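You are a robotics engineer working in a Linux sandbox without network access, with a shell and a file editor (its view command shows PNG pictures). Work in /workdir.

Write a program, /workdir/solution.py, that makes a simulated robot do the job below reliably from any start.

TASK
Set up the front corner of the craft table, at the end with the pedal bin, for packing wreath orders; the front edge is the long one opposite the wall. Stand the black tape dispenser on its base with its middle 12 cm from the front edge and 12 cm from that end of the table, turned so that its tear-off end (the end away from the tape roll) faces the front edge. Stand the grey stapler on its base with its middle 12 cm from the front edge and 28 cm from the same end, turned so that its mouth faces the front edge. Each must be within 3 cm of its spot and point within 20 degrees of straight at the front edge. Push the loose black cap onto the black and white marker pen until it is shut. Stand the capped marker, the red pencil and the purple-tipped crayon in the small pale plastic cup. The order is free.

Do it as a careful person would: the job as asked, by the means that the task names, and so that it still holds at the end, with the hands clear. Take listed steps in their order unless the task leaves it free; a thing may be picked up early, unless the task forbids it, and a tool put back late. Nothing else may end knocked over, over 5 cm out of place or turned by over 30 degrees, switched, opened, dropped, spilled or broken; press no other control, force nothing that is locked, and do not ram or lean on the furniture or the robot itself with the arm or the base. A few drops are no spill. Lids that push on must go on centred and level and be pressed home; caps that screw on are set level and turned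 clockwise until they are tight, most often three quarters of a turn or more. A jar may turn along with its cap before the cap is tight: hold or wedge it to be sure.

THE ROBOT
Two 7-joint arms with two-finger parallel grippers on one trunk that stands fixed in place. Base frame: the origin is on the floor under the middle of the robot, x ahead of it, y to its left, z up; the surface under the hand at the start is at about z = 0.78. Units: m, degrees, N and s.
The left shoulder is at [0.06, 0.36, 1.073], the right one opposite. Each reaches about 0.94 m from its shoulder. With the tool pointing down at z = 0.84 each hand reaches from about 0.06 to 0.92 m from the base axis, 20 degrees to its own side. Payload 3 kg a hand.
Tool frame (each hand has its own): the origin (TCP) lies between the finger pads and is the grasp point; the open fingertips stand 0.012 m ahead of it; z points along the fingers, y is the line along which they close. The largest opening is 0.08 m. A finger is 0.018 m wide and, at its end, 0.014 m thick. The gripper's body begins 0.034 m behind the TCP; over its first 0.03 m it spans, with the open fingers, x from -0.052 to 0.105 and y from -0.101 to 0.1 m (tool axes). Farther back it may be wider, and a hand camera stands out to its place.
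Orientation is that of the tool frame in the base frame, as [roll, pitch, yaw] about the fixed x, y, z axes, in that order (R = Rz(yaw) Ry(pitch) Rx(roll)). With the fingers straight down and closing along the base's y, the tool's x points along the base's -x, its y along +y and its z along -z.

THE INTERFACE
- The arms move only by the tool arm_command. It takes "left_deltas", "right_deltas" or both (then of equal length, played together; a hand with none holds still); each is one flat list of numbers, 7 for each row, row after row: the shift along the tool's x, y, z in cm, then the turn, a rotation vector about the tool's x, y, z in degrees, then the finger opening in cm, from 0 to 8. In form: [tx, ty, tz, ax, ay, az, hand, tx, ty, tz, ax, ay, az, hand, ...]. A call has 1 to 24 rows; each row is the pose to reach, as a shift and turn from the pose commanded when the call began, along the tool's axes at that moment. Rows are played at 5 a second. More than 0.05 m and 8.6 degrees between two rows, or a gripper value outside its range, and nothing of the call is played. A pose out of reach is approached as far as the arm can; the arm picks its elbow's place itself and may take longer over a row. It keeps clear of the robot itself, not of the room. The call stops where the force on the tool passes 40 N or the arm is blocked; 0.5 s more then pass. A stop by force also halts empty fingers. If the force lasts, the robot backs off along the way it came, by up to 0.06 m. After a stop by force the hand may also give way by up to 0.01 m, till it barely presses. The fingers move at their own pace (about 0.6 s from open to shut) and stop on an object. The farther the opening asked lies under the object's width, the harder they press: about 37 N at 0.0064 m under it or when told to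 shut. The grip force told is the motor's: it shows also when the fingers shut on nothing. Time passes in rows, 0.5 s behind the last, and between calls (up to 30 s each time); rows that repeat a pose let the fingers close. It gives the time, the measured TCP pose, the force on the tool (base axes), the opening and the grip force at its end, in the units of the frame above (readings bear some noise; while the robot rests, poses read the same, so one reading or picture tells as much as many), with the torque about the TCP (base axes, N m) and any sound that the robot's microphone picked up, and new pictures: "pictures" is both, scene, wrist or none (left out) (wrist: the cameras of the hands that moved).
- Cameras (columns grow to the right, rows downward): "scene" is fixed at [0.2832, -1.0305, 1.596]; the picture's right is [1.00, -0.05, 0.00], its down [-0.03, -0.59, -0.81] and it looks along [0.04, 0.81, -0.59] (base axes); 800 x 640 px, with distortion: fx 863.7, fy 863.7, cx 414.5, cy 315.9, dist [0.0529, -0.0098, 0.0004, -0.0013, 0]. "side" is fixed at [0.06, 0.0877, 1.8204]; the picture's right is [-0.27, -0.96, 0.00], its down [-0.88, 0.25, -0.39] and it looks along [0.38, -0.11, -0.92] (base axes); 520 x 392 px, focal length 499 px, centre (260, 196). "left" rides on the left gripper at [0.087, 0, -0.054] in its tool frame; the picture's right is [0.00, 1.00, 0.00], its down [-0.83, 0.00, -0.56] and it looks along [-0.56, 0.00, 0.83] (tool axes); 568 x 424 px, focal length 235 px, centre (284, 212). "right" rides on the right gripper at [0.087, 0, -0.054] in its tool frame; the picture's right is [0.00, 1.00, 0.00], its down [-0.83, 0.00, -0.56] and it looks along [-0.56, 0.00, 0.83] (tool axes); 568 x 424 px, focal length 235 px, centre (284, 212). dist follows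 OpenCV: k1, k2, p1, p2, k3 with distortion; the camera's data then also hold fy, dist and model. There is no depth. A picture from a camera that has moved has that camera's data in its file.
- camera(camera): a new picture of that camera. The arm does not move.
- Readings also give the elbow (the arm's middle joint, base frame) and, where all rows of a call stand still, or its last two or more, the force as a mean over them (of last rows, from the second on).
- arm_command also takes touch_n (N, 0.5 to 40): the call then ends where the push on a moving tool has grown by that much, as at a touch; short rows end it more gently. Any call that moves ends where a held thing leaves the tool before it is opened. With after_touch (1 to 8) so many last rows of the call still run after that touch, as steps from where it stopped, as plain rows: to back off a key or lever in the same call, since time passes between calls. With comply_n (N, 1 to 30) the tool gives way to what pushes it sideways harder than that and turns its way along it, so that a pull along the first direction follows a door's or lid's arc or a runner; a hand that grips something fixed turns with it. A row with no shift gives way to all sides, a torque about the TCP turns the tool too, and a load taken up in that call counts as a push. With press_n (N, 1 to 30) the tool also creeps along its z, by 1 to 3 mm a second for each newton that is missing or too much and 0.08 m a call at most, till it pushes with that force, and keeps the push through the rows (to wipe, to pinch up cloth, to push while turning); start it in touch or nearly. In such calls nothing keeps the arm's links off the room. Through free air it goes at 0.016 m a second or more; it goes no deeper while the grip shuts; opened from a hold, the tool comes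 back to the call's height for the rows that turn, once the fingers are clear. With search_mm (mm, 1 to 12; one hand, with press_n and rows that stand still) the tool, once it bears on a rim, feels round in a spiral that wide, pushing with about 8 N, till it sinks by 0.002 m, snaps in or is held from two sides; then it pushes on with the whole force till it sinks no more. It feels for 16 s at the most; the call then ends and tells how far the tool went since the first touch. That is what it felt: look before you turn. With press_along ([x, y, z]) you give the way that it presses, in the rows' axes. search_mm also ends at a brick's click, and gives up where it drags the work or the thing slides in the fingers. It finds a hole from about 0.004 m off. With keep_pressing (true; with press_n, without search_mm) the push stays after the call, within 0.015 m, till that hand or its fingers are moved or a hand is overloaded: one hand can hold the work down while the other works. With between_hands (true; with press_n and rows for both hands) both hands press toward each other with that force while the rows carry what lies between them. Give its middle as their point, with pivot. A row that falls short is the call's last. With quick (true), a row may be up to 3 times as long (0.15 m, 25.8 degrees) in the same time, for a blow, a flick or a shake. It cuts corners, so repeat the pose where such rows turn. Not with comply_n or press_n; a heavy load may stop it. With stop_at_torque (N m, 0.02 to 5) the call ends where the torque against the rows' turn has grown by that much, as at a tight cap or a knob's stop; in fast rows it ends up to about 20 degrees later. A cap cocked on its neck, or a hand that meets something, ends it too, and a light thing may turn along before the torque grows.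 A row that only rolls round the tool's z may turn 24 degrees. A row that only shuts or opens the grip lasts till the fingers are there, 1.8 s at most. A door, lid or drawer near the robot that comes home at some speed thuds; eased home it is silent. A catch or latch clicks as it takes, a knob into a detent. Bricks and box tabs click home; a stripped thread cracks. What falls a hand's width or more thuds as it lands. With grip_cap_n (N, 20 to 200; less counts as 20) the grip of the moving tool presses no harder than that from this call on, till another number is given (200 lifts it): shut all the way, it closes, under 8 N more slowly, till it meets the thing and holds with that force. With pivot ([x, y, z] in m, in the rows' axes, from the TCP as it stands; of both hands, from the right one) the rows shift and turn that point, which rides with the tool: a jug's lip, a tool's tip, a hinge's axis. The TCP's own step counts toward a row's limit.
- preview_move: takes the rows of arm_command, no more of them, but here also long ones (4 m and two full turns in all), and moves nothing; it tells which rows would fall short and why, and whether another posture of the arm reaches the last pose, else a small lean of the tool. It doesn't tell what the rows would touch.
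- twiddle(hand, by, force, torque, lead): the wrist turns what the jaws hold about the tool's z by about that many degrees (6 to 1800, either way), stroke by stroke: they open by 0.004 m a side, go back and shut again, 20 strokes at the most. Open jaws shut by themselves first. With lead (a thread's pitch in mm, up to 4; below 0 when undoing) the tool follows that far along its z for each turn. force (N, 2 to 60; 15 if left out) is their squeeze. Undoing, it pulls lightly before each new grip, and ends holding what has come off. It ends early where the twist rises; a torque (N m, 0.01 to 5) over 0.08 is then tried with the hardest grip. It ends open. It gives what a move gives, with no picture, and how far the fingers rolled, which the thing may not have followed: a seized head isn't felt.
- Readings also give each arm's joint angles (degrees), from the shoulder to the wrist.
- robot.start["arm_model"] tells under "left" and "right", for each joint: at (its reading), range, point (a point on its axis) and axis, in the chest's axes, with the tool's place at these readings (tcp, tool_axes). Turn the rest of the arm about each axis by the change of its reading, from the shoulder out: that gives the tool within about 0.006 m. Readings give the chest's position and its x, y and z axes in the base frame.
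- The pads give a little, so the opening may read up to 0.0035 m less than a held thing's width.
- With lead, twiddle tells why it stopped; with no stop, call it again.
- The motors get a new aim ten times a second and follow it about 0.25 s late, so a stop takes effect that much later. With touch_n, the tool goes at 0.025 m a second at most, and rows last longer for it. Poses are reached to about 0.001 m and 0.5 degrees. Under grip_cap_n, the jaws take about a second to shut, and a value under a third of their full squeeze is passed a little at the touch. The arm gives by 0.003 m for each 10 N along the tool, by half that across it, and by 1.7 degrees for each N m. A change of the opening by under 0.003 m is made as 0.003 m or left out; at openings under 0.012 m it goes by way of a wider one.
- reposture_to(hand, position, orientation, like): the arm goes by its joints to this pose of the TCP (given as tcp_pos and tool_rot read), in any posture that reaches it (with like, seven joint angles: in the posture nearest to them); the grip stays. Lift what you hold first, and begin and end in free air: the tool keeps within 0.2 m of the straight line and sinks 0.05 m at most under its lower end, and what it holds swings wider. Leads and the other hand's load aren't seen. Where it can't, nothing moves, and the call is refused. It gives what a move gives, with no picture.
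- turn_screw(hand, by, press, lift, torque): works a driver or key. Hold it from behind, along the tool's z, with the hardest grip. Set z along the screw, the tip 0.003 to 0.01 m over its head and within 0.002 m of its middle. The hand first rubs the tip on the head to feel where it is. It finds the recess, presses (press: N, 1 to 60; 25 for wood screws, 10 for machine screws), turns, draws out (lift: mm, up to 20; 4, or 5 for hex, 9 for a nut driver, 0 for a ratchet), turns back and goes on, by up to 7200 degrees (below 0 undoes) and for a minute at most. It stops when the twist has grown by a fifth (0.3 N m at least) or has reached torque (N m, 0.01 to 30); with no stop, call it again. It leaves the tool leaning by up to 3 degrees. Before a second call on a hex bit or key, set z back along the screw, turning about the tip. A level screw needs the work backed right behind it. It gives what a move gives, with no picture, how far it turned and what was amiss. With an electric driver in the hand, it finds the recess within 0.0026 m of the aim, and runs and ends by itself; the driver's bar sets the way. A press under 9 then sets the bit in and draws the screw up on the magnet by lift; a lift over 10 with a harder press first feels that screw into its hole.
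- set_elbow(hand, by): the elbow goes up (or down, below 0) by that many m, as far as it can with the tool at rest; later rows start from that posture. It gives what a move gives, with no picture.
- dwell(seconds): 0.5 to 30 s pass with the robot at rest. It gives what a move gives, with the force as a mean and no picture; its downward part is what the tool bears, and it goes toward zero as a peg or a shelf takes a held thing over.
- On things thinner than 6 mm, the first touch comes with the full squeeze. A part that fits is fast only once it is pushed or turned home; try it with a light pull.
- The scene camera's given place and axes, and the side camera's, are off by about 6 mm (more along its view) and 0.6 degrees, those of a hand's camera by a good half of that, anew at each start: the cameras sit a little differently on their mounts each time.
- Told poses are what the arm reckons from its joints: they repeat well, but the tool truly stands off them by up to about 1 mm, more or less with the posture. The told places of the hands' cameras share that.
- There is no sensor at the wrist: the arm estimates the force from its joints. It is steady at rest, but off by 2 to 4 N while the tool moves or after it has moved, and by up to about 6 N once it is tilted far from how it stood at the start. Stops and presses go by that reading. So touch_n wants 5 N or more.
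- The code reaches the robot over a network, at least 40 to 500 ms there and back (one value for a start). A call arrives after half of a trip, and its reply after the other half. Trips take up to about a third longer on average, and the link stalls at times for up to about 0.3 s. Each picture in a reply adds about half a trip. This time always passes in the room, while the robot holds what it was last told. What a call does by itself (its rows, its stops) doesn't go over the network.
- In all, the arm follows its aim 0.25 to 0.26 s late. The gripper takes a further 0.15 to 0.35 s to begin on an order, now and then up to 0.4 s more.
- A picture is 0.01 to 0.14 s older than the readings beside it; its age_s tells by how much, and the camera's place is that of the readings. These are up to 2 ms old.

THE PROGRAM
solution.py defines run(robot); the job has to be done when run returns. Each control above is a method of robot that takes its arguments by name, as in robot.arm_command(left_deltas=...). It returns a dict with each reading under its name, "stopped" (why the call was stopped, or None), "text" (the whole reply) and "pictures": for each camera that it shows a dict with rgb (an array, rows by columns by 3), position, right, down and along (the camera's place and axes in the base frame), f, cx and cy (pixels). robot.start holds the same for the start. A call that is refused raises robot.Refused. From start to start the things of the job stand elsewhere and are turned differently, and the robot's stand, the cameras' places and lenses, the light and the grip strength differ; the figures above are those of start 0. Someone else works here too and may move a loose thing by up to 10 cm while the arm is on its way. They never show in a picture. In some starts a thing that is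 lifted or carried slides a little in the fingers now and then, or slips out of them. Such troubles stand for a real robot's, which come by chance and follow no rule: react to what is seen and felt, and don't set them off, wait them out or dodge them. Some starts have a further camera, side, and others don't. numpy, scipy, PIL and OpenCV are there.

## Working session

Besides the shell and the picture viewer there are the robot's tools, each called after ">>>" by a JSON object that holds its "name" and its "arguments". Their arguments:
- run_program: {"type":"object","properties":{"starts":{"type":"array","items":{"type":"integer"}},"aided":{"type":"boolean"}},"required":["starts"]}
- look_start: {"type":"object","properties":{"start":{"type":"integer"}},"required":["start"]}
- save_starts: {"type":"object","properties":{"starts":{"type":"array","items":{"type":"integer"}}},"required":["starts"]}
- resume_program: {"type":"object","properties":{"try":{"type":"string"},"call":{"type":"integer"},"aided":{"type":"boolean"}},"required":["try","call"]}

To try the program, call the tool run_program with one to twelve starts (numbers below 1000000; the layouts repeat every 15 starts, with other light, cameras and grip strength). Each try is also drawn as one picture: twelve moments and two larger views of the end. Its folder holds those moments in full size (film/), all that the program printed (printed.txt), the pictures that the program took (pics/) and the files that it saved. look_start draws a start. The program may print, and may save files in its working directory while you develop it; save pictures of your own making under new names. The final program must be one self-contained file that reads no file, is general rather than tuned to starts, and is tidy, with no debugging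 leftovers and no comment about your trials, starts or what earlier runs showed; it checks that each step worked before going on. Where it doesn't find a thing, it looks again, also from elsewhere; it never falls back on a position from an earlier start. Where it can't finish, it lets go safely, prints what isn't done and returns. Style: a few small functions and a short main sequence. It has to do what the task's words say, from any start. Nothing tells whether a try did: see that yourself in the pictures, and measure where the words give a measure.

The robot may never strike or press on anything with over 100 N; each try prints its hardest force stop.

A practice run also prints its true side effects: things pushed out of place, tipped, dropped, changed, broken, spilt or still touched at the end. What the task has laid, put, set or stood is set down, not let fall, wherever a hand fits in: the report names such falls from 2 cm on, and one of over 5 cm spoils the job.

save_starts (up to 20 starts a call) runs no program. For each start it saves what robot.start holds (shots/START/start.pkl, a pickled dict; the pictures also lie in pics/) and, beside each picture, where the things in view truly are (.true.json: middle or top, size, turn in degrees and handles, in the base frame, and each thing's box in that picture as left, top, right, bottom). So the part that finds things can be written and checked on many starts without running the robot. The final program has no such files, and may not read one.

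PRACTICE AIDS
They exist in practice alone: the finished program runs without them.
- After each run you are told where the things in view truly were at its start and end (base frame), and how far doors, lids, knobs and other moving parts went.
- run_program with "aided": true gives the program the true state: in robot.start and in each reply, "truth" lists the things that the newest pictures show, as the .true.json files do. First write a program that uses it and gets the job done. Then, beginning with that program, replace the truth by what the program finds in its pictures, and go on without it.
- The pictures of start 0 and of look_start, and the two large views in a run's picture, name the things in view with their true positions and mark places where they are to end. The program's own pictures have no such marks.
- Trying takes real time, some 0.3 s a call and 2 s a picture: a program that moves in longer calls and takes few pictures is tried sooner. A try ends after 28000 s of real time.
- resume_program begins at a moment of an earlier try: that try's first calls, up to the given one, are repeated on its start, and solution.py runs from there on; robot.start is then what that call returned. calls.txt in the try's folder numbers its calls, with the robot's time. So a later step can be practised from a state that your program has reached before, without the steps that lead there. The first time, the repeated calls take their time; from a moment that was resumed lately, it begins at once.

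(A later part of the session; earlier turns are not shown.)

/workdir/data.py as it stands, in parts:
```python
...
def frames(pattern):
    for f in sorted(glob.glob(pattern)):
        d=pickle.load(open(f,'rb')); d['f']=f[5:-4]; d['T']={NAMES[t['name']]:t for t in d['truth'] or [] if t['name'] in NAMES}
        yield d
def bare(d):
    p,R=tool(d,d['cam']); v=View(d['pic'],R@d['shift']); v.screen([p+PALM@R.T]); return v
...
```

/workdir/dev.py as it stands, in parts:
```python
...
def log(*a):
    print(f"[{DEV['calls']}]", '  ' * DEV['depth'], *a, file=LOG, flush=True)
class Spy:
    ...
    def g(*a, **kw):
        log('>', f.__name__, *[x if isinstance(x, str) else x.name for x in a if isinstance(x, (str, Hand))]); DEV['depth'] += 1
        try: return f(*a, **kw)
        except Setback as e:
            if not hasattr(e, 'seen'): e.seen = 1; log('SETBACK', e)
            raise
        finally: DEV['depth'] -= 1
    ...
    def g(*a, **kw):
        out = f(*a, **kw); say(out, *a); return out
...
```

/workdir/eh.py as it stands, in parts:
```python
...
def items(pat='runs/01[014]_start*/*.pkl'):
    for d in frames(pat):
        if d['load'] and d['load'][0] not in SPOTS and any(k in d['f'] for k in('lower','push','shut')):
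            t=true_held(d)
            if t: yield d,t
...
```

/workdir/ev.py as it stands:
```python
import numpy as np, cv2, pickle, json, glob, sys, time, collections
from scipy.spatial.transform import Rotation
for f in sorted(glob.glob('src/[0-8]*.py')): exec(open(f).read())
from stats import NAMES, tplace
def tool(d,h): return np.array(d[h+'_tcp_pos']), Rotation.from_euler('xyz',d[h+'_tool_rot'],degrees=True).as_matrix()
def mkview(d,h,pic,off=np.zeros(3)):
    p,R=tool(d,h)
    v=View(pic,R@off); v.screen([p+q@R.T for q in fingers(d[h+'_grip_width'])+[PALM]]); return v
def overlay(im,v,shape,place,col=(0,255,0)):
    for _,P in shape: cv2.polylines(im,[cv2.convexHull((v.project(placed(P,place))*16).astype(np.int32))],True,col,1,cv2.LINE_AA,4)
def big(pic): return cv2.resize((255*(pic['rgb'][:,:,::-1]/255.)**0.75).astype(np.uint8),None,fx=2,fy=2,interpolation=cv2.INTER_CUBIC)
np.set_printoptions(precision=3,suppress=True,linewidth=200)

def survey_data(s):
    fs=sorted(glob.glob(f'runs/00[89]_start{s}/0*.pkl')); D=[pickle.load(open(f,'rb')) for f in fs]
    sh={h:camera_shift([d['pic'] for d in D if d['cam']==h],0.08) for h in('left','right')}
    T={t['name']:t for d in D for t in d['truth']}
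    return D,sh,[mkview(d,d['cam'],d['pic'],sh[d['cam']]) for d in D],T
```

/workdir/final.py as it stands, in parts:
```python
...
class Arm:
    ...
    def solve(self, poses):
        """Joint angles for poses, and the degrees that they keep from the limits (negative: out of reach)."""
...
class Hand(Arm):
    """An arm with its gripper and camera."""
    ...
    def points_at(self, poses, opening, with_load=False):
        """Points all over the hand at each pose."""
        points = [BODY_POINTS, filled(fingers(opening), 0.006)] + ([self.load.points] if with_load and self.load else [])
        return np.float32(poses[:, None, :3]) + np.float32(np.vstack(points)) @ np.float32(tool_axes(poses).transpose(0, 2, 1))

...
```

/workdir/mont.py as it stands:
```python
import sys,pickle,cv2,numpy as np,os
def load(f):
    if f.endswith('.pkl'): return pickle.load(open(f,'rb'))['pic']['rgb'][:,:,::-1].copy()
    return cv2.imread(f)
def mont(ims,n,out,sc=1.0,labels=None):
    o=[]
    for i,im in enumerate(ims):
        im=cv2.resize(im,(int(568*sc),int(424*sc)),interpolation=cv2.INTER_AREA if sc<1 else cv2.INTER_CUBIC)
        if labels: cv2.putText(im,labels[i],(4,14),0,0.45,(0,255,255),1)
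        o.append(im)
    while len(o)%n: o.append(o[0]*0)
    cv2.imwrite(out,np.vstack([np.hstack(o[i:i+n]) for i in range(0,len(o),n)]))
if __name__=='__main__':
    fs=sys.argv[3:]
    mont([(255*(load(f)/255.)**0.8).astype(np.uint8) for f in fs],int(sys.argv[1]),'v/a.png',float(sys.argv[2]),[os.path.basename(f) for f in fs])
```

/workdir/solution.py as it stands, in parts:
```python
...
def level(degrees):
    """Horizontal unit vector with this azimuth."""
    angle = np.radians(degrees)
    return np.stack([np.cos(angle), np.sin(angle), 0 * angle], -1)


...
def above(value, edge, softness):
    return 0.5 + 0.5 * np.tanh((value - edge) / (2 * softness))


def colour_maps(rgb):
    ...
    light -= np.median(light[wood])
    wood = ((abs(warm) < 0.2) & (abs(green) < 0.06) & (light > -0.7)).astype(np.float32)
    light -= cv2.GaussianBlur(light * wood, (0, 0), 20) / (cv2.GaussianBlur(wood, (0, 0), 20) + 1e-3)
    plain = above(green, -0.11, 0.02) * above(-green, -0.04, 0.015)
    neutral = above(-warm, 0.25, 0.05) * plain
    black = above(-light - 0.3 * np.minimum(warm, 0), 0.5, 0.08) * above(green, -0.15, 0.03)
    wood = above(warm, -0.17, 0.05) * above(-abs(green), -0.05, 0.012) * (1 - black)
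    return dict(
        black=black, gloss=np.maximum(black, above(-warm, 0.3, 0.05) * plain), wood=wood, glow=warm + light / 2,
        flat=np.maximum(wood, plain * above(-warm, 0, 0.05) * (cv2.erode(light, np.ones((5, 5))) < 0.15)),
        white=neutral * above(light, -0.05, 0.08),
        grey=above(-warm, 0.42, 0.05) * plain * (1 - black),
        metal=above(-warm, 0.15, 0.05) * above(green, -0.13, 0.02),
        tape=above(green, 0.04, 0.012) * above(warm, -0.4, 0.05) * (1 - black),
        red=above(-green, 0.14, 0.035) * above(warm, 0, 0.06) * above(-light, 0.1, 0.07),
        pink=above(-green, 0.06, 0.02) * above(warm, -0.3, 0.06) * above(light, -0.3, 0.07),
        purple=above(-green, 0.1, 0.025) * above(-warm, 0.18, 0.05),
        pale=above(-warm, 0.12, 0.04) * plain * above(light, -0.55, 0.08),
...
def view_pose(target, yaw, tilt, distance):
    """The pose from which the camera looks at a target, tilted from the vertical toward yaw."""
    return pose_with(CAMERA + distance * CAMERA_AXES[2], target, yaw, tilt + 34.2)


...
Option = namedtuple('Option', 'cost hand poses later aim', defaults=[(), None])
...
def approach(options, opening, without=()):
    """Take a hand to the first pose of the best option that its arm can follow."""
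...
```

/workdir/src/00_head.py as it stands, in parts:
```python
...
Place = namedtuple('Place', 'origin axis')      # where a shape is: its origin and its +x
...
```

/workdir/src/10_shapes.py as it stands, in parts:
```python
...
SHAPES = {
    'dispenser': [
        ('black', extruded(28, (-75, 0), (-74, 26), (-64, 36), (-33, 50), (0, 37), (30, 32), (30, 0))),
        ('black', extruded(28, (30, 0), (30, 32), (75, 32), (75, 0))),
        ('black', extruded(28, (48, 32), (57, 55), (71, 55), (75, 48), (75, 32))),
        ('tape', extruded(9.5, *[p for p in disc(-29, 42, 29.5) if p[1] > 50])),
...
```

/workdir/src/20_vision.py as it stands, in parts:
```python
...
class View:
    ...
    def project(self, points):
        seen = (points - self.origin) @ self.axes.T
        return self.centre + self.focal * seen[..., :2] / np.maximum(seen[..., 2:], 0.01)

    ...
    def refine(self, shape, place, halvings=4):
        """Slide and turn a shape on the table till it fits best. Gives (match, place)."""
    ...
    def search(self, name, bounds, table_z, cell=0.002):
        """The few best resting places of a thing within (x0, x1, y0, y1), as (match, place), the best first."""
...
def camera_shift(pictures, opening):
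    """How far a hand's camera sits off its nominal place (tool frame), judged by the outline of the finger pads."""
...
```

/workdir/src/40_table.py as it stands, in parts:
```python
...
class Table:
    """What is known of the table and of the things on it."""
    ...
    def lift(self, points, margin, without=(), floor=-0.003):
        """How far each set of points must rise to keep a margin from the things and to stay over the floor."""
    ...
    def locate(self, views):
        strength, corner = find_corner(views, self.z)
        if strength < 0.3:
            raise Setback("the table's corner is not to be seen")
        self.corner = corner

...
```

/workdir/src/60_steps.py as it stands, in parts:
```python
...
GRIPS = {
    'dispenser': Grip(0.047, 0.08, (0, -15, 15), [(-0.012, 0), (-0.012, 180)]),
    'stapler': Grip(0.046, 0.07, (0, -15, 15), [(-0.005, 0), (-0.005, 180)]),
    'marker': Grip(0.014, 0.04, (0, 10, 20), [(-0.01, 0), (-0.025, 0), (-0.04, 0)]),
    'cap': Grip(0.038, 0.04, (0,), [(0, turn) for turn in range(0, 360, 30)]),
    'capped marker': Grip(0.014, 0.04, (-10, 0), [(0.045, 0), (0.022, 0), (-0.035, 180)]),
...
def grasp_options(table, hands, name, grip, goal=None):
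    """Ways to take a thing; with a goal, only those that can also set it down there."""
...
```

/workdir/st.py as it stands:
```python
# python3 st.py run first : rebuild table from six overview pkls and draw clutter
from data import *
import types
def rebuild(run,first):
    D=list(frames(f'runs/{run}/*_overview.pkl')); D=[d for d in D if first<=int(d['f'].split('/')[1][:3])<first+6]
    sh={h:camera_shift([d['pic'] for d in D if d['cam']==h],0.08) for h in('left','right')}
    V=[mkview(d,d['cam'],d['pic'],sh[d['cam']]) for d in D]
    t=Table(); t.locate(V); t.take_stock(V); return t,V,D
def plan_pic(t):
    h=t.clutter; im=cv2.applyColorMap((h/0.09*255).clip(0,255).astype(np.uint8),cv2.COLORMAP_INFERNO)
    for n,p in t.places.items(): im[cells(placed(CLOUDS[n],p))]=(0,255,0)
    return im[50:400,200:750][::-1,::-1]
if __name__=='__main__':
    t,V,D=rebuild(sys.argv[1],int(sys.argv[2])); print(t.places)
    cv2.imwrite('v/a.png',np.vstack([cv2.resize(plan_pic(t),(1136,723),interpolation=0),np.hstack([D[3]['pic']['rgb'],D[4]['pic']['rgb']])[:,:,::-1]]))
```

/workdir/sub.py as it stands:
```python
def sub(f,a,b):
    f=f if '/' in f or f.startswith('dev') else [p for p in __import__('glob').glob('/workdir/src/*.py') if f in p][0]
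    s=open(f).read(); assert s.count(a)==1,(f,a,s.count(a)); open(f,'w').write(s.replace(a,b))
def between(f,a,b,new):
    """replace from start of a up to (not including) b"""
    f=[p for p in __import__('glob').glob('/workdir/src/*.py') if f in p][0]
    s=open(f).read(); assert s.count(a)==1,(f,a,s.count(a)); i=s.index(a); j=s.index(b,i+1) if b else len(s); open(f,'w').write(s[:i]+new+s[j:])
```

View /workdir/v/a.png

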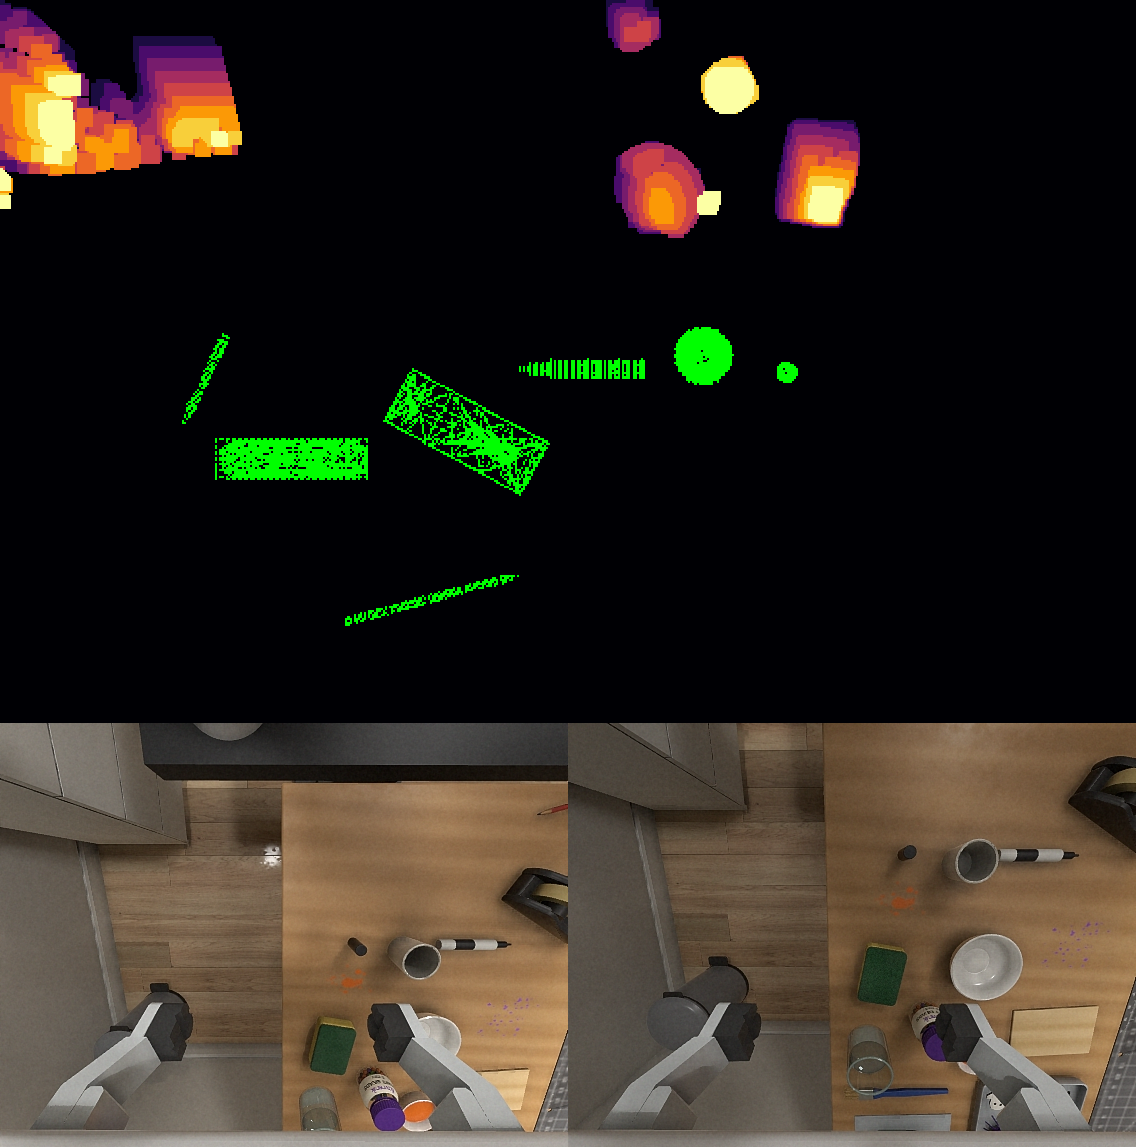

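```bash
cd /workdir && export OMP_NUM_THREADS=1 && cat > t1.py <<'E'
from st import *
t,V,D=rebuild('014_start5',1)
st=pickle.load(open('shots/5/start.pkl','rb')); rb=types.SimpleNamespace(start=st); rd=dict(st)
hs=[Hand(rb,n,rd,t) for n in('left','right')]
d=pickle.load(open('runs/014_start5/010_look_from_side.pkl','rb')); print(d['places'],d['z'])
t.places={n:Place(*p) for n,p in d['places'].items()}
for o in grasp_options(t,hs[1:],'cap',GRIPS['cap']):
    P=np.array(o.poses); print(P[1], t.lift(o.hand.points_at(P,.04),.002,['cap']), o.hand.solve(P)[1])
E
python3 t1.py
```

```text
{'stapler': (array([0.355, 0.316, 0.78 ]), array([0., 1., 0.])), 'cup': (array([ 0.455, -0.081,  0.78 ]), array([0., 0., 1.])), 'pencil': (array([0.22 , 0.181, 0.784]), array([ 0.259, -0.966,  0.   ])), 'crayon': (array([0.432, 0.402, 0.784]), array([-0.896,  0.445,  0.   ])), 'marker': (array([0.442, 0.035, 0.789]), array([-0.006,  1.   ,  0.   ])), 'cap': (array([ 0.645, -0.067,  0.803]), array([ 0.,  0., -1.])), 'dispenser': (array([ 0.317, -0.16 ,  0.78 ]), array([-1.,  0.,  0.]))} 0.7801
[ 0.645 -0.067  0.818  0.     0.   ] [-0.054  0.026] [56.874 57.967]
[ 0.645 -0.067  0.818 30.     0.   ] [-0.044  0.036] [31.613 35.24 ]
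[ 0.645 -0.067  0.818 60.     0.   ] [-0.044  0.036] [13.563 17.706]
[ 0.645 -0.067  0.818 90.     0.   ] [-0.017  0.063] [16.898 21.498]
[  0.645  -0.067   0.818 120.      0.   ] [-0.017  0.063] [36.894 39.874]
[  0.645  -0.067   0.818 150.      0.   ] [-0.047  0.033] [63.279 60.878]
[  0.645  -0.067   0.818 180.      0.   ] [-0.054  0.026] [68.117 60.914]
[  0.645  -0.067   0.818 210.      0.   ] [-0.044  0.036] [68.117 60.915]
[  0.645  -0.067   0.818 240.      0.   ] [-0.044  0.036] [68.117 60.915]
[  0.645  -0.067   0.818 270.      0.   ] [-0.017  0.063] [68.116 60.914]
[  0.645  -0.067   0.818 300.      0.   ] [-0.014  0.066] [68.114 60.913]
[  0.645  -0.067   0.818 330.      0.   ] [-0.054  0.026] [68.113 60.912]
```

```bash
cd /workdir && export OMP_NUM_THREADS=1
cat > es.py <<'E'
# margins of true against false candidates in stored surveys
from data import *
def surveys():
    for r in sorted(glob.glob('runs/00[89]_start*')): yield r,[d for d in frames(r+'/0*.pkl')]
    for r in sorted(glob.glob('runs/01[014-9]_start*')+glob.glob('runs/0[2-9]*')):
        D=list(frames(r+'/00[1-6]_overview.pkl'))
        if len(D)==6 and D[0]['T']: yield r,D
def views_of(D):
    for d in D: d.setdefault('cam','left' if 'left' in d['f'] else 'right')
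    sh={h:camera_shift([d['pic'] for d in D if d['cam']==h],0.08) for h in('left','right')}
    return [mkview(d,d['cam'],d['pic'],sh[d['cam']]) for d in D]
def insight(v,place):
    x,y=v.project(place.origin).astype(int)
    return 0<=x<v.size[1] and 0<=y<v.size[0] and v.clear[y,x]>0
if __name__=='__main__':
  k=int(sys.argv[1])
  for i,(r,D) in enumerate(surveys()):
    if i%2!=k: continue
    V=views_of(D); T={n:t for d in D for n,t in d['T'].items()}; t=Table(); t.locate(V); out=[]
    for name in 'cap cup marker crayon pencil stapler dispenser'.split():
        found=[]
        for view in V:
            middle,reach=view.origin[:2],np.array([0.25,0.42]); low,high=np.maximum(middle-reach,t.corner.origin[:2]-0.02),middle+reach
            found+=view.search(name,np.transpose([low,high]),t.z)
        found=sorted(found,key=lambda e:-e[0]); rows=[]
        for m,p in found[:14]:
            ms=sorted([v.refine(SHAPES[name],p,1)[0] for v in V if insight(v,p)])[::-1] or [0]
            rows.append((np.linalg.norm(p.origin[:2]-T[name]['centre'][:2])<.02,m,np.mean(ms[:2]),np.mean(ms[:3]),len(ms)))
        rows=np.array(rows); g=lambda ok,c: max(rows[rows[:,0]==ok,c],default=0)
        out.append(f"{name[:4]} "+' '.join(f"{g(1,c)*100:.0f}/{g(0,c)*100:.0f}" for c in (1,2,3)))
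    print(r[5:].replace('_start',':'),' | '.join(out),flush=True)
E
(timeout 570 python3 es.py 0 > m1.txt 2>&1 & timeout 570 python3 es.py 1 > m2.txt 2>&1; wait); cat m1.txt m2.txt | sort
```

```text
008:0 cap 87/71 86/72 84/72 | cup 86/54 85/54 83/54 | mark 83/0 82/0 80/0 | cray 81/48 78/48 75/48 | penc 80/58 80/54 79/52 | stap 79/52 74/50 74/50 | disp 87/0 86/0 85/0
008:1 cap 88/79 87/79 86/76 | cup 82/55 82/56 82/54 | mark 83/0 82/0 79/0 | cray 79/54 78/53 77/49 | penc 73/51 62/51 62/50 | stap 80/57 79/53 79/51 | disp 85/59 81/81 74/73
008:2 cap 85/73 82/72 81/70 | cup 85/57 85/58 83/57 | mark 83/0 82/0 82/0 | cray 78/51 78/48 78/45 | penc 79/56 79/52 78/50 | stap 77/51 72/51 72/51 | disp 83/0 81/0 80/0
008:3 cap 86/75 85/73 84/73 | cup 83/54 82/54 81/53 | mark 82/62 80/57 79/55 | cray 76/52 76/50 72/47 | penc 74/57 71/62 68/58 | stap 83/48 82/46 78/46 | disp 83/0 82/0 81/0
008:4 cap 85/81 84/78 81/74 | cup 85/58 83/55 75/53 | mark 83/0 81/0 78/0 | cray 79/52 79/52 71/50 | penc 74/48 64/48 64/48 | stap 78/57 75/54 75/52 | disp 84/52 79/79 71/71
008:5 cap 84/79 84/77 83/74 | cup 86/58 85/55 84/53 | mark 83/63 81/63 78/61 | cray 78/52 77/52 73/48 | penc 72/46 72/46 72/46 | stap 76/53 74/51 74/49 | disp 84/54 79/79 71/71
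008:6 cap 88/79 86/77 85/76 | cup 82/57 82/59 80/58 | mark 80/59 80/59 79/59 | cray 74/49 72/49 72/49 | penc 78/49 77/49 77/48 | stap 68/52 69/50 69/49 | disp 87/0 87/0 87/0
008:7 cap 88/74 87/73 86/73 | cup 85/54 82/53 81/52 | mark 83/0 82/0 80/0 | cray 73/53 72/51 72/47 | penc 77/56 76/56 73/54 | stap 83/52 80/51 80/51 | disp 84/0 80/0 79/0
009:10 cap 88/69 87/71 87/71 | cup 83/52 83/55 82/54 | mark 77/54 76/53 74/52 | cray 79/47 77/47 76/47 | penc 81/61 78/60 77/56 | stap 69/52 67/50 67/47 | disp 86/0 85/0 85/0
009:11 cap 88/71 88/73 87/73 | cup 79/50 79/51 77/50 | mark 80/51 78/59 78/58 | cray 77/48 76/48 75/48 | penc 80/50 79/64 79/59 | stap 72/50 71/49 71/49 | disp 86/0 85/0 84/0
009:12 cap 86/72 85/72 85/72 | cup 83/54 81/57 81/55 | mark 81/54 80/52 79/51 | cray 75/47 75/44 75/43 | penc 79/56 78/78 77/76 | stap 80/47 78/45 74/44 | disp 83/0 83/0 83/0
009:13 cap 87/73 87/74 86/74 | cup 83/55 83/62 83/55 | mark 84/52 79/52 75/52 | cray 78/53 77/46 75/41 | penc 76/52 75/51 75/51 | stap 75/51 74/50 74/50 | disp 83/0 83/0 80/0
009:14 cap 87/80 85/78 84/75 | cup 86/54 86/56 85/53 | mark 83/52 83/52 79/51 | cray 82/53 81/51 81/47 | penc 72/48 72/48 72/48 | stap 69/56 69/52 69/50 | disp 82/0 80/0 75/0
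009:8 cap 85/80 84/83 84/79 | cup 84/54 80/54 78/52 | mark 84/52 84/52 80/52 | cray 79/56 77/55 77/48 | penc 78/52 70/49 70/49 | stap 84/55 81/53 79/50 | disp 85/63 81/81 75/75
009:9 cap 86/74 86/71 85/71 | cup 84/57 79/57 73/56 | mark 79/57 79/54 77/53 | cray 80/46 76/45 74/45 | penc 80/0 78/0 77/0 | stap 68/51 68/51 68/49 | disp 86/0 86/0 85/0
010:0 cap 87/71 86/72 84/72 | cup 86/54 85/54 82/54 | mark 82/0 82/0 80/0 | cray 81/52 79/49 75/48 | penc 81/54 80/77 79/67 | stap 79/52 74/50 74/50 | disp 87/0 86/0 85/0
011:0 cap 87/70 86/72 84/72 | cup 86/53 85/54 82/54 | mark 83/0 82/0 80/0 | cray 81/49 78/50 75/48 | penc 79/60 79/56 79/53 | stap 80/52 75/50 75/50 | disp 86/0 86/0 85/0
011:1 cap 87/80 86/78 85/76 | cup 81/55 81/56 80/53 | mark 82/0 82/0 79/0 | cray 78/53 78/53 77/48 | penc 72/51 61/51 61/51 | stap 80/56 80/51 80/50 | disp 85/60 81/81 74/74
011:2 cap 85/74 82/72 81/70 | cup 86/51 85/58 82/56 | mark 83/51 82/51 81/51 | cray 78/51 78/48 78/45 | penc 80/56 79/52 78/50 | stap 76/51 71/50 71/50 | disp 83/0 80/0 79/0
014:3 cap 86/74 85/73 84/73 | cup 82/55 81/54 80/53 | mark 82/62 80/56 79/54 | cray 76/53 76/50 71/47 | penc 75/49 72/63 69/58 | stap 83/49 82/47 78/47 | disp 83/0 82/0 81/0
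014:4 cap 84/67 84/78 81/74 | cup 85/57 83/55 75/52 | mark 84/0 82/0 79/0 | cray 80/53 79/51 71/50 | penc 74/48 64/48 64/48 | stap 76/53 75/51 75/49 | disp 84/52 79/79 71/71
014:5 cap 85/78 84/77 83/74 | cup 86/57 85/55 84/53 | mark 84/65 81/64 78/63 | cray 78/52 77/53 73/49 | penc 73/47 73/47 73/47 | stap 76/53 74/52 74/49 | disp 84/55 79/79 72/72
014:6 cap 88/80 87/77 86/77 | cup 82/54 82/55 81/54 | mark 81/60 80/60 79/59 | cray 72/49 71/49 71/49 | penc 78/48 76/48 76/48 | stap 69/52 70/51 70/48 | disp 87/0 87/0 86/0
014:7 cap 87/75 86/74 85/73 | cup 84/53 82/53 81/52 | mark 84/0 82/0 81/0 | cray 74/50 74/49 74/45 | penc 77/57 77/57 74/54 | stap 83/51 80/51 80/51 | disp 85/0 81/0 79/0
014:8 cap 86/80 85/78 83/76 | cup 84/54 80/54 77/52 | mark 84/0 83/0 79/0 | cray 80/56 78/55 78/49 | penc 77/50 68/48 68/48 | stap 83/52 81/53 78/48 | disp 85/61 81/81 75/74
```

```bash
cd /workdir && export OMP_NUM_THREADS=1 && cat > t2.py <<'E'
from es import *
from mont import mont
ims=[];labs=[]; store=[]
for i,(r,D) in enumerate(surveys()):
    if not ('008' in r or '009' in r or r.endswith('014_start5')): continue
    V=views_of(D); T={n:t for d in D for n,t in d['T'].items()}; t=Table(); t.locate(V); name='cap'; found=[]
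    for k,view in enumerate(V):
        middle,reach=view.origin[:2],np.array([0.25,0.42]); low,high=np.maximum(middle-reach,t.corner.origin[:2]-0.02),middle+reach
        found+=[(m,p,k) for m,p in view.search(name,np.transpose([low,high]),t.z)]
    found.sort(key=lambda e:-e[0]); n=0; seen=[]
    for m,p,k in found:
        ok=np.linalg.norm(p.origin[:2]-T[name]['centre'][:2])<.02
        if any(np.linalg.norm(p.origin-q)<.03 for q in seen): continue
        seen.append(p.origin); n+=1
        if n>4: break
        im=big(D[k]['pic']); overlay(im,V[k],SHAPES[name],p); x,y=V[k].project(p.origin).astype(int); im=cv2.copyMakeBorder(im,80,80,80,80,0)[max(y,0)+30:max(y,0)+130,max(x,0)+13:max(x,0)+147]
        ims.append(im); labs.append(f"{r[15:] if '_start' in r else r}{'T' if ok else 'F'} {m:.2f} {p.origin[0]-t.corner.origin[0]:.2f},{p.origin[1]-t.corner.origin[1]:.2f}")
mont(ims,8,'v/a.png',0.28,labs)
E
python3 t2.py
```

```text
(no output)
```

View /workdir/v/a.png

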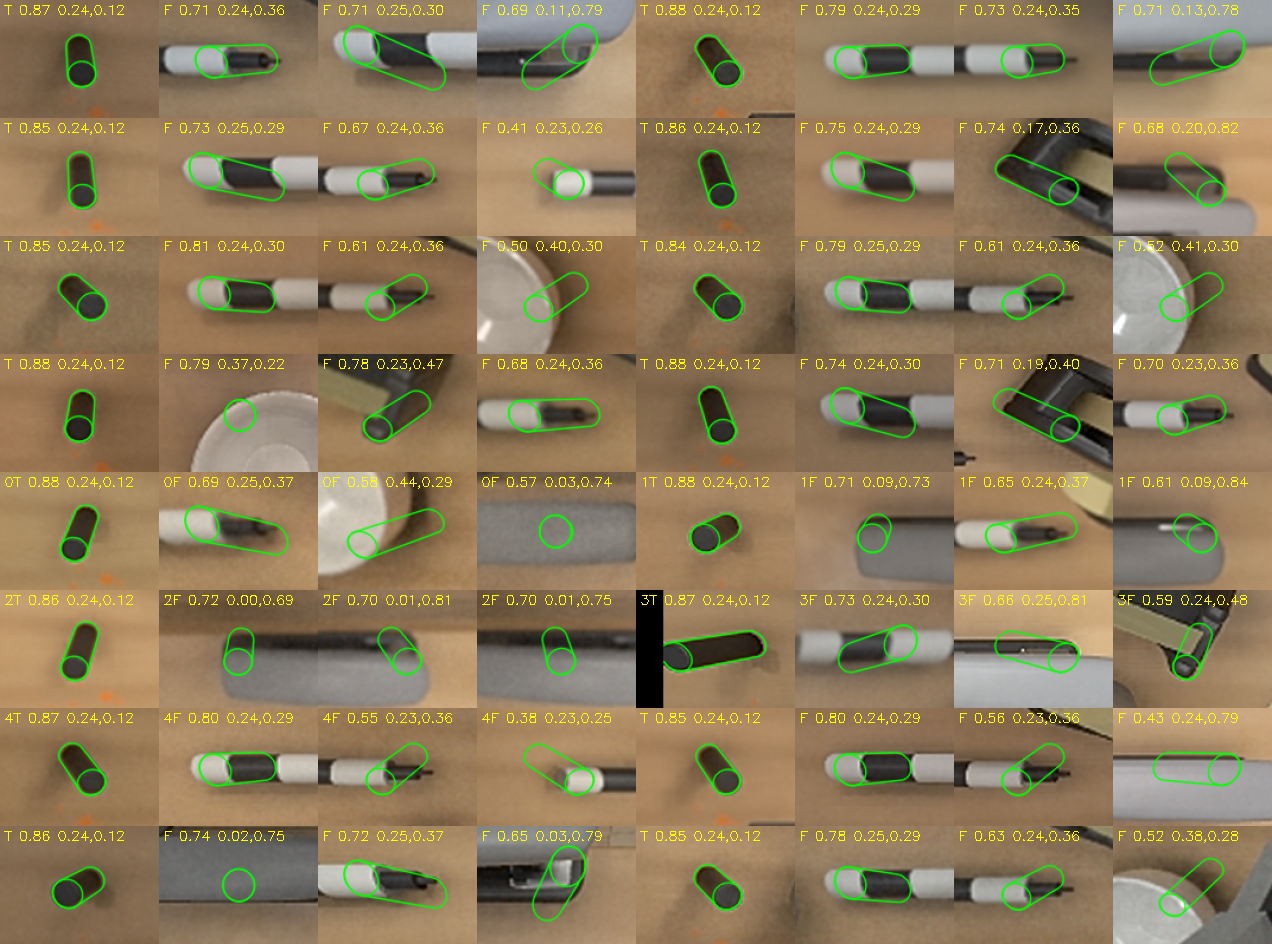

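```bash
cd /workdir && grep -E "stock" runs/014_start5/log.txt | cut -c1-330 | head -4; diff <(sed -n 1,700p runs/014_start5/solution.py) <(cat src/*.py | sed -n 1,700p) | head -40
```

```text
[22]    stock 0.78 [ 0.198 -0.279  0.78 ] {'dispenser': [0.381, 0.147], 'stapler': [0.355, 0.316], 'cup': [0.454, -0.081], 'pencil': [0.22, 0.181], 'crayon': [0.432, 0.402], 'marker': [0.442, 0.035], 'cap': [0.645, -0.067]}
[36]    stock 0.7801 [ 0.198 -0.279  0.78 ] {'dispenser': [0.381, 0.148], 'stapler': [0.355, 0.316], 'cup': [0.455, -0.081], 'pencil': [0.22, 0.181], 'crayon': [0.432, 0.402], 'marker': [0.442, 0.035], 'cap': [0.645, -0.067]}
[86]    stock 0.7801 [ 0.198 -0.279  0.78 ] {'stapler': [0.356, 0.317], 'cup': [0.455, -0.081], 'pencil': [0.22, 0.18], 'crayon': [0.433, 0.402], 'marker': [0.442, 0.035], 'cap': [0.622, -0.083], 'dispenser': [0.317, -0.16]}
[110]    stock 0.7801 [ 0.198 -0.279  0.78 ] {'stapler': [0.355, 0.316], 'cup': [0.455, -0.08], 'pencil': [0.22, 0.18], 'crayon': [0.431, 0.401], 'marker': [0.442, 0.035], 'cap': [0.626, -0.083], 'dispenser': [0.317, -0.16]}
43,45c43,45
<     left = np.cross([0, 1e-6, 1], place.axis)
<     left /= np.linalg.norm(left)
<     return place.origin + points @ np.array([place.axis, left, np.cross(place.axis, left)])
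---
>     x, y, z = place.axis + [1e-9, 0, 0]
>     flat = np.hypot(x, y)
>     return place.origin + points @ np.array([place.axis, [-y / flat, x / flat, 0], [-z * x / flat, -z * y / flat, flat]])
54,55c54,55
<     a = np.linspace(0, 2 * np.pi, 20, endpoint=False)
<     return np.vstack([np.c_[np.full(20, x), r * np.cos(a), r * np.sin(a)] for x, r in profile]) / 1000
---
>     a = np.linspace(0, 2 * np.pi, 24, endpoint=False)
>     return np.vstack([np.c_[np.full_like(a, x), r * np.cos(a), r * np.sin(a)] for x, r in profile]) / 1000
82,86c82,86
<         ('black', turned((52, 1.6), (61, 1.6))),
<         ('black', turned((33, 5.2), (52, 5.2))),
<         ('white', turned((-60, 7.5), (-58, 9), (-36.5, 9))),
<         ('black', turned((-36.5, 9), (-4.5, 9))),
<         ('white', turned((-4.5, 9), (33, 9)))],
---
>         ('black', turned((50, 1.6), (60, 1.6))),
>         ('black', turned((30, 5.4), (50, 5.4))),
>         ('white', turned((-60, 7.5), (-58, 9), (-37, 9))),
>         ('black', turned((-37, 9), (-6.5, 9))),
>         ('white', turned((-6.5, 9), (30, 9)))],
102c102
< SHAPES['capped marker'] = SHAPES['marker'][2:] + [('black', turned((30.5, 9), (75.5, 9)))]
---
> SHAPES['capped marker'] = SHAPES['marker'][2:] + [('black', turned((30, 9), (75, 9)))]
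226a227
>         self.shades = cv2.resize(cv2.GaussianBlur(np.sqrt(picture['rgb'], dtype=np.float32), (0, 0), 0.6), self.size[::-1])
263a265,287
>     def tracer(self, shape, place):
>         """A function that tells, from 0 to 1, how well the edges that a shape shows at a place fit at places close by."""
>         solids = sorted((points for _, points in shape), key=lambda points: np.linalg.norm(placed(points, place) - self.origin, axis=1).min())
>         hidden, edges = np.uint8(self.clear == 0), []
>         for points in solids:
>             pixels = self.project(placed(points, place))
>             ring = points[cv2.convexHull(np.float32(pixels), returnPoints=False).ravel()]
```

```bash
cd /workdir && python3 - <<'E'
from sub import *
sub('20_',"gloss=np.maximum(black, above(-warm, 0.3, 0.05) * plain), wood=wood, glow=warm + light / 2,",
 "wood=wood, glow=warm + light / 2,\n        gloss=np.maximum(black, above(-warm, 0.3, 0.05) * plain * above(-light, 0.15, 0.05)),")
E
cat > x_lying.py <<'E'

def run(robot):
    import pickle
    st=pickle.load(open('/workdir/shots/2/start.pkl','rb')) if False else None
    table, readings = Table(), dict(robot.start)
    print([k for k in robot.start])
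    hands = left, right = [Hand(robot, name, readings, table) for name in ('left', 'right')]
    left.other, right.other = right, left
    table.corner=Place(np.array([.25,-.2,.78]),level(0))
    cap=np.array([.493,.603,.789])
    def shot(tag):
        out=robot.camera(camera='left'); d={a:b for a,b in readings.items() if a not in('pictures','arm_model','text')}
        d.update(pic=out['pictures']['left'],cam='left',truth=out['truth'],shift=np.zeros(3),load=None,places={}); pickle.dump(d,open(tag+'.pkl','wb')); return out
    approach([Option(0,left,[view_pose(cap,180,-14,.3)])],.08)
    t=[t for t in shot('top')['truth'] if t['name']=='marker pen cap'][0]; print(t)
    for k in (0,90,180,270):
      for tilt,dist in((-55,.2),(-40,.19)):
        try:
            approach([Option(0,left,[view_pose(np.array(t['centre']),t['yaw']+k,tilt,dist)])],.08); shot(f'v{k}_{-tilt}')
        except Exception as e: print(k,tilt,repr(e))
E
cat src/*.py x_lying.py > solution.py
```

```text
(no output)
```

>>> {"name": "resume_program", "arguments": {"try": "runs/011_start2", "call": 238, "aided": true}}

```text
start 2: the program ran to its end; ended at 451 s after 35 calls; force stops 0; side effects: none; picture: runs/015_start2/film.png
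truly, at the start (base frame, m): marker pen middle [0.541, -0.06, 0.789], turned 0.0 degrees; glue stick cup middle [0.635, 0.009, 0.81], turned -163.0 degrees; pencil middle [0.35, 0.03, 0.784], turned -90.0 degrees; crayon middle [0.386, 0.391, 0.784], turned -78.0 degrees; tape dispenser middle [0.499, 0.117, 0.816], turned -120.0 degrees; craft table right corner top [0.43, -0.16, 0.78], turned -90.0 degrees; stapler middle [0.347, 0.24, 0.796], turned -90.0 degrees; marker pen cap middle [0.54, -0.26, 0.802], turned -90.0 degrees; bead jar lid middle [0.815, -0.205, 0.859], turned -90.0 degrees; small bowl middle [0.71, -0.13, 0.801], turned -90.0 degrees; sponge middle [0.73, -0.29, 0.796]; stapler arm middle [0.347, 0.239, 0.821], turned to -0.0 degrees (shut 0.0, open 9.0); bead jar middle [0.815, -0.205, 0.821], turned -90.0 degrees; brush water jar middle [0.87, -0.31, 0.822], turned -90.0 degrees; paint dish middle [0.885, -0.11, 0.793], turned -90.0 degrees; plywood plaque middle [0.85, 0.03, 0.783], turned -86.0 degrees
truly, at the end (base frame, m): marker pen middle [0.483, 0.019, 0.789], turned 0.0 degrees; glue stick cup middle [0.635, 0.009, 0.81], turned -163.0 degrees; pencil middle [0.35, 0.03, 0.784], turned -90.0 degrees; crayon middle [0.386, 0.391, 0.784], turned -78.0 degrees; tape dispenser middle [0.428, -0.262, 0.816], turned 0.0 degrees; craft table right corner top [0.43, -0.16, 0.78], turned -90.0 degrees; stapler middle [0.38, 0.238, 0.796], turned -93.0 degrees; marker pen cap middle [0.493, 0.603, 0.789], turned 100.0 degrees; welcome sign middle [0.813, 0.522, 0.801], turned -84.0 degrees; stapler arm middle [0.38, 0.237, 0.821], turned to -0.0 degrees (shut 0.0, open 9.0)
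truly, parts that move: stapler arm turns from 0 (shut) to 9 (open) degrees: -0 at the start, -0 to -0 on the way, -0 at the end
['stopped', 'text', 'clock', 'left_tcp_pos', 'left_tool_rot', 'left_force', 'left_mean force', 'left_wrist_torque', 'left_grip_width', 'left_finger_force', 'left_joint angles', 'left_elbow', 'right_tcp_pos', 'right_tool_rot', 'right_force', 'right_mean force', 'right_wrist_torque', 'right_grip_width', 'right_finger_force', 'right_joint angles', 'right_elbow', "right joints allow a turn about the tool's z of", 'chest position', 'chest axes', 'truth', 'pictures', 'arm_model']
{'name': 'marker pen cap', 'centre': [0.493, 0.603, 0.789], 'size': [0.018, 0.018, 0.045], 'yaw': 100.0, 'tilt': 90, 'foot_top_z': [0.778, 0.801]}
```

```bash
cd /workdir && cat > t3.py <<'E'
from data import *
from mont import mont
ims=[];labs=[]
for d in frames('runs/015_start2/*.pkl'):
    v=bare(d); x,y=(v.project(np.array([.493,.603,.789]))/2).astype(int)
    im=d['pic']['rgb'][y-34:y+34,x-45:x+45,::-1]; ims.append((255*(im/255.)**.6).astype(np.uint8)); labs.append(d['f'][11:])
mont(ims,3,'v/a.png',.7,labs)
E
python3 t3.py
```

```text
(no output)
```

View /workdir/v/a.png

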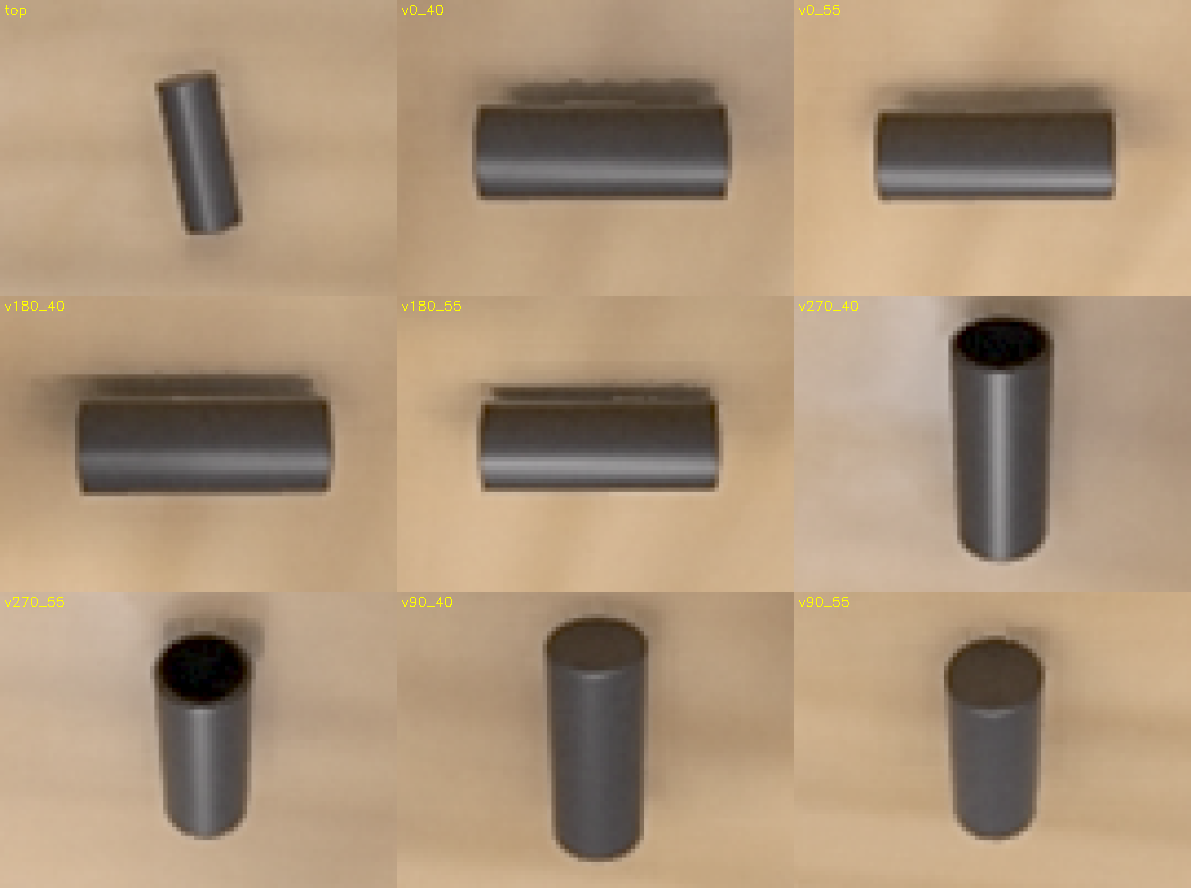

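```bash
cd /workdir && for r in runs/01[014]_start*; do grep -B3 "passed its limit" $r/log.txt | grep -v truth | sed -E "s/ +/ /g; s#^#${r:5} #" | cut -c1-140; done | head -70; python3 - <<'E'
from data import *
for d in frames('/workdir/runs/015_start2/v[29]*.pkl'):
    v=bare(d); rgb=d['pic']['rgb'].astype(float); L=np.log(rgb+6).mean(2); a=np.array([np.cos(np.radians(10)),np.sin(np.radians(10)),0]); o=np.array([.493,.603,.789]); a*=np.sign(a@(v.origin-o))
    x,y=(v.project(o+.0225*a)/2).round().astype(int); print(d['f'][-8:],rgb[y,x],L[y,x]-np.median(L[y-60:y+60,x-60:x+60]))
E
```

```text
010_start0 [329] > put_aside left
010_start0 [329] > set_down left
010_start0 [331] approach left [ 0.457 0.072 0.812 180. -10.1 ] j [ -5 24 35 139 -57 22 81]
010_start0 [332] STOP stopped in row 8 (left hand): the force on the tool passed its limit at 40 N (the readings are from after the stop); t
011_start0 [27] feel left left mm 42.5 F [-1.6 0. -1.3]
011_start0 [28] > feel_table right
011_start0 [32] approach right [ 0.389 -0.178 0.83 180. 0. ] j [ 8 4 20 160 -5 16 32]
011_start0 [33] STOP stopped in row 21 (right hand): the force on the tool passed its limit at 40 N (the readings are from after the stop); 
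014_start3 [230] check cap before [ 4.7 13. ] 86.2 after [ 5.4 13.6] 89.7 true [ 2.7 13.7] 0.68
014_start3 [230] find dispenser True 0.78 err mm [-1.3, -0.4, -36.4] az -176 tilt 90 true 4.0 0
014_start3 [231] STOP stopped in row 4 (right hand): the force on the tool passed its limit at 40 N (the readings are from after the stop); 
014_start4 [22] stock 0.78 [ 0.198 -0.282 0.78 ] {'dispenser': [0.38, 0.151], 'stapler': [0.396, 0.347], 'cup': [0.551, 0.216], 'pencil': [0
014_start4 [22] > feel_table left
014_start4 [26] approach left [ 0.498 0.518 0.83 180. 0. ] j [-22 14 2 144 -1 22 -20]
014_start4 [27] STOP stopped in row 20 (left hand): the force on the tool passed its limit at 40 N (the readings are from after the stop); t
014_start6 [52] feel left left mm 0.8 F [ 1.5 0.6 -0.7]
014_start6 [53] grip left 0 0.058
014_start6 [54] > set_down left
014_start6 [56] STOP stopped in row 12 (left hand): the force on the tool passed its limit at 40 N (the readings are from after the stop); t
014_start7 [531] PREVIEW left hand would fall short: row 20, 21, 22, 23, 24 (row 20: joint 7 at its end (1 is at the shoulder); short by 0.0
014_start7 [532] PREVIEW left hand would fall short: row 19, 20, 21, 22, 23, 24 (row 19: joint 7 at its end (1 is at the shoulder); short by
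014_start7 [535] reposture_to left WITH LOAD
014_start7 [537] STOP stopped in row 11 (left hand): the force on the tool passed its limit at 41 N (the readings are from after the stop); 
014_start7 --
014_start7 [574] > set_down left
014_start7 [577] SLID marker [-2.7 -0. 7. ] -> [3.1 1.1 4.4] -8.0 164
014_start7 [577] approach left [ 0.595 -0.028 0.825 90. -25.339] j [ 5 38 30 112 9 22 -71]
014_start7 [578] STOP stopped in row 4 (left hand): the force on the tool passed its limit at 43 N (the readings are from after the stop); t
014_start8 [197] SETBACK no hand has room and reach for it
014_start8 [197] > survey
014_start8 [197] > overview
014_start8 [204] STOP stopped in row 6 (right hand): the force on the tool passed its limit at 51 N (the readings are from after the stop) (
/v270_40 [1. 1. 1.] -2.908778975658854
/v270_55 [1. 2. 1.] -2.937196131452665
2/v90_40 [32. 21. 15.] -1.364535960672105
2/v90_55 [32. 22. 15.] -1.5011041002938224
```

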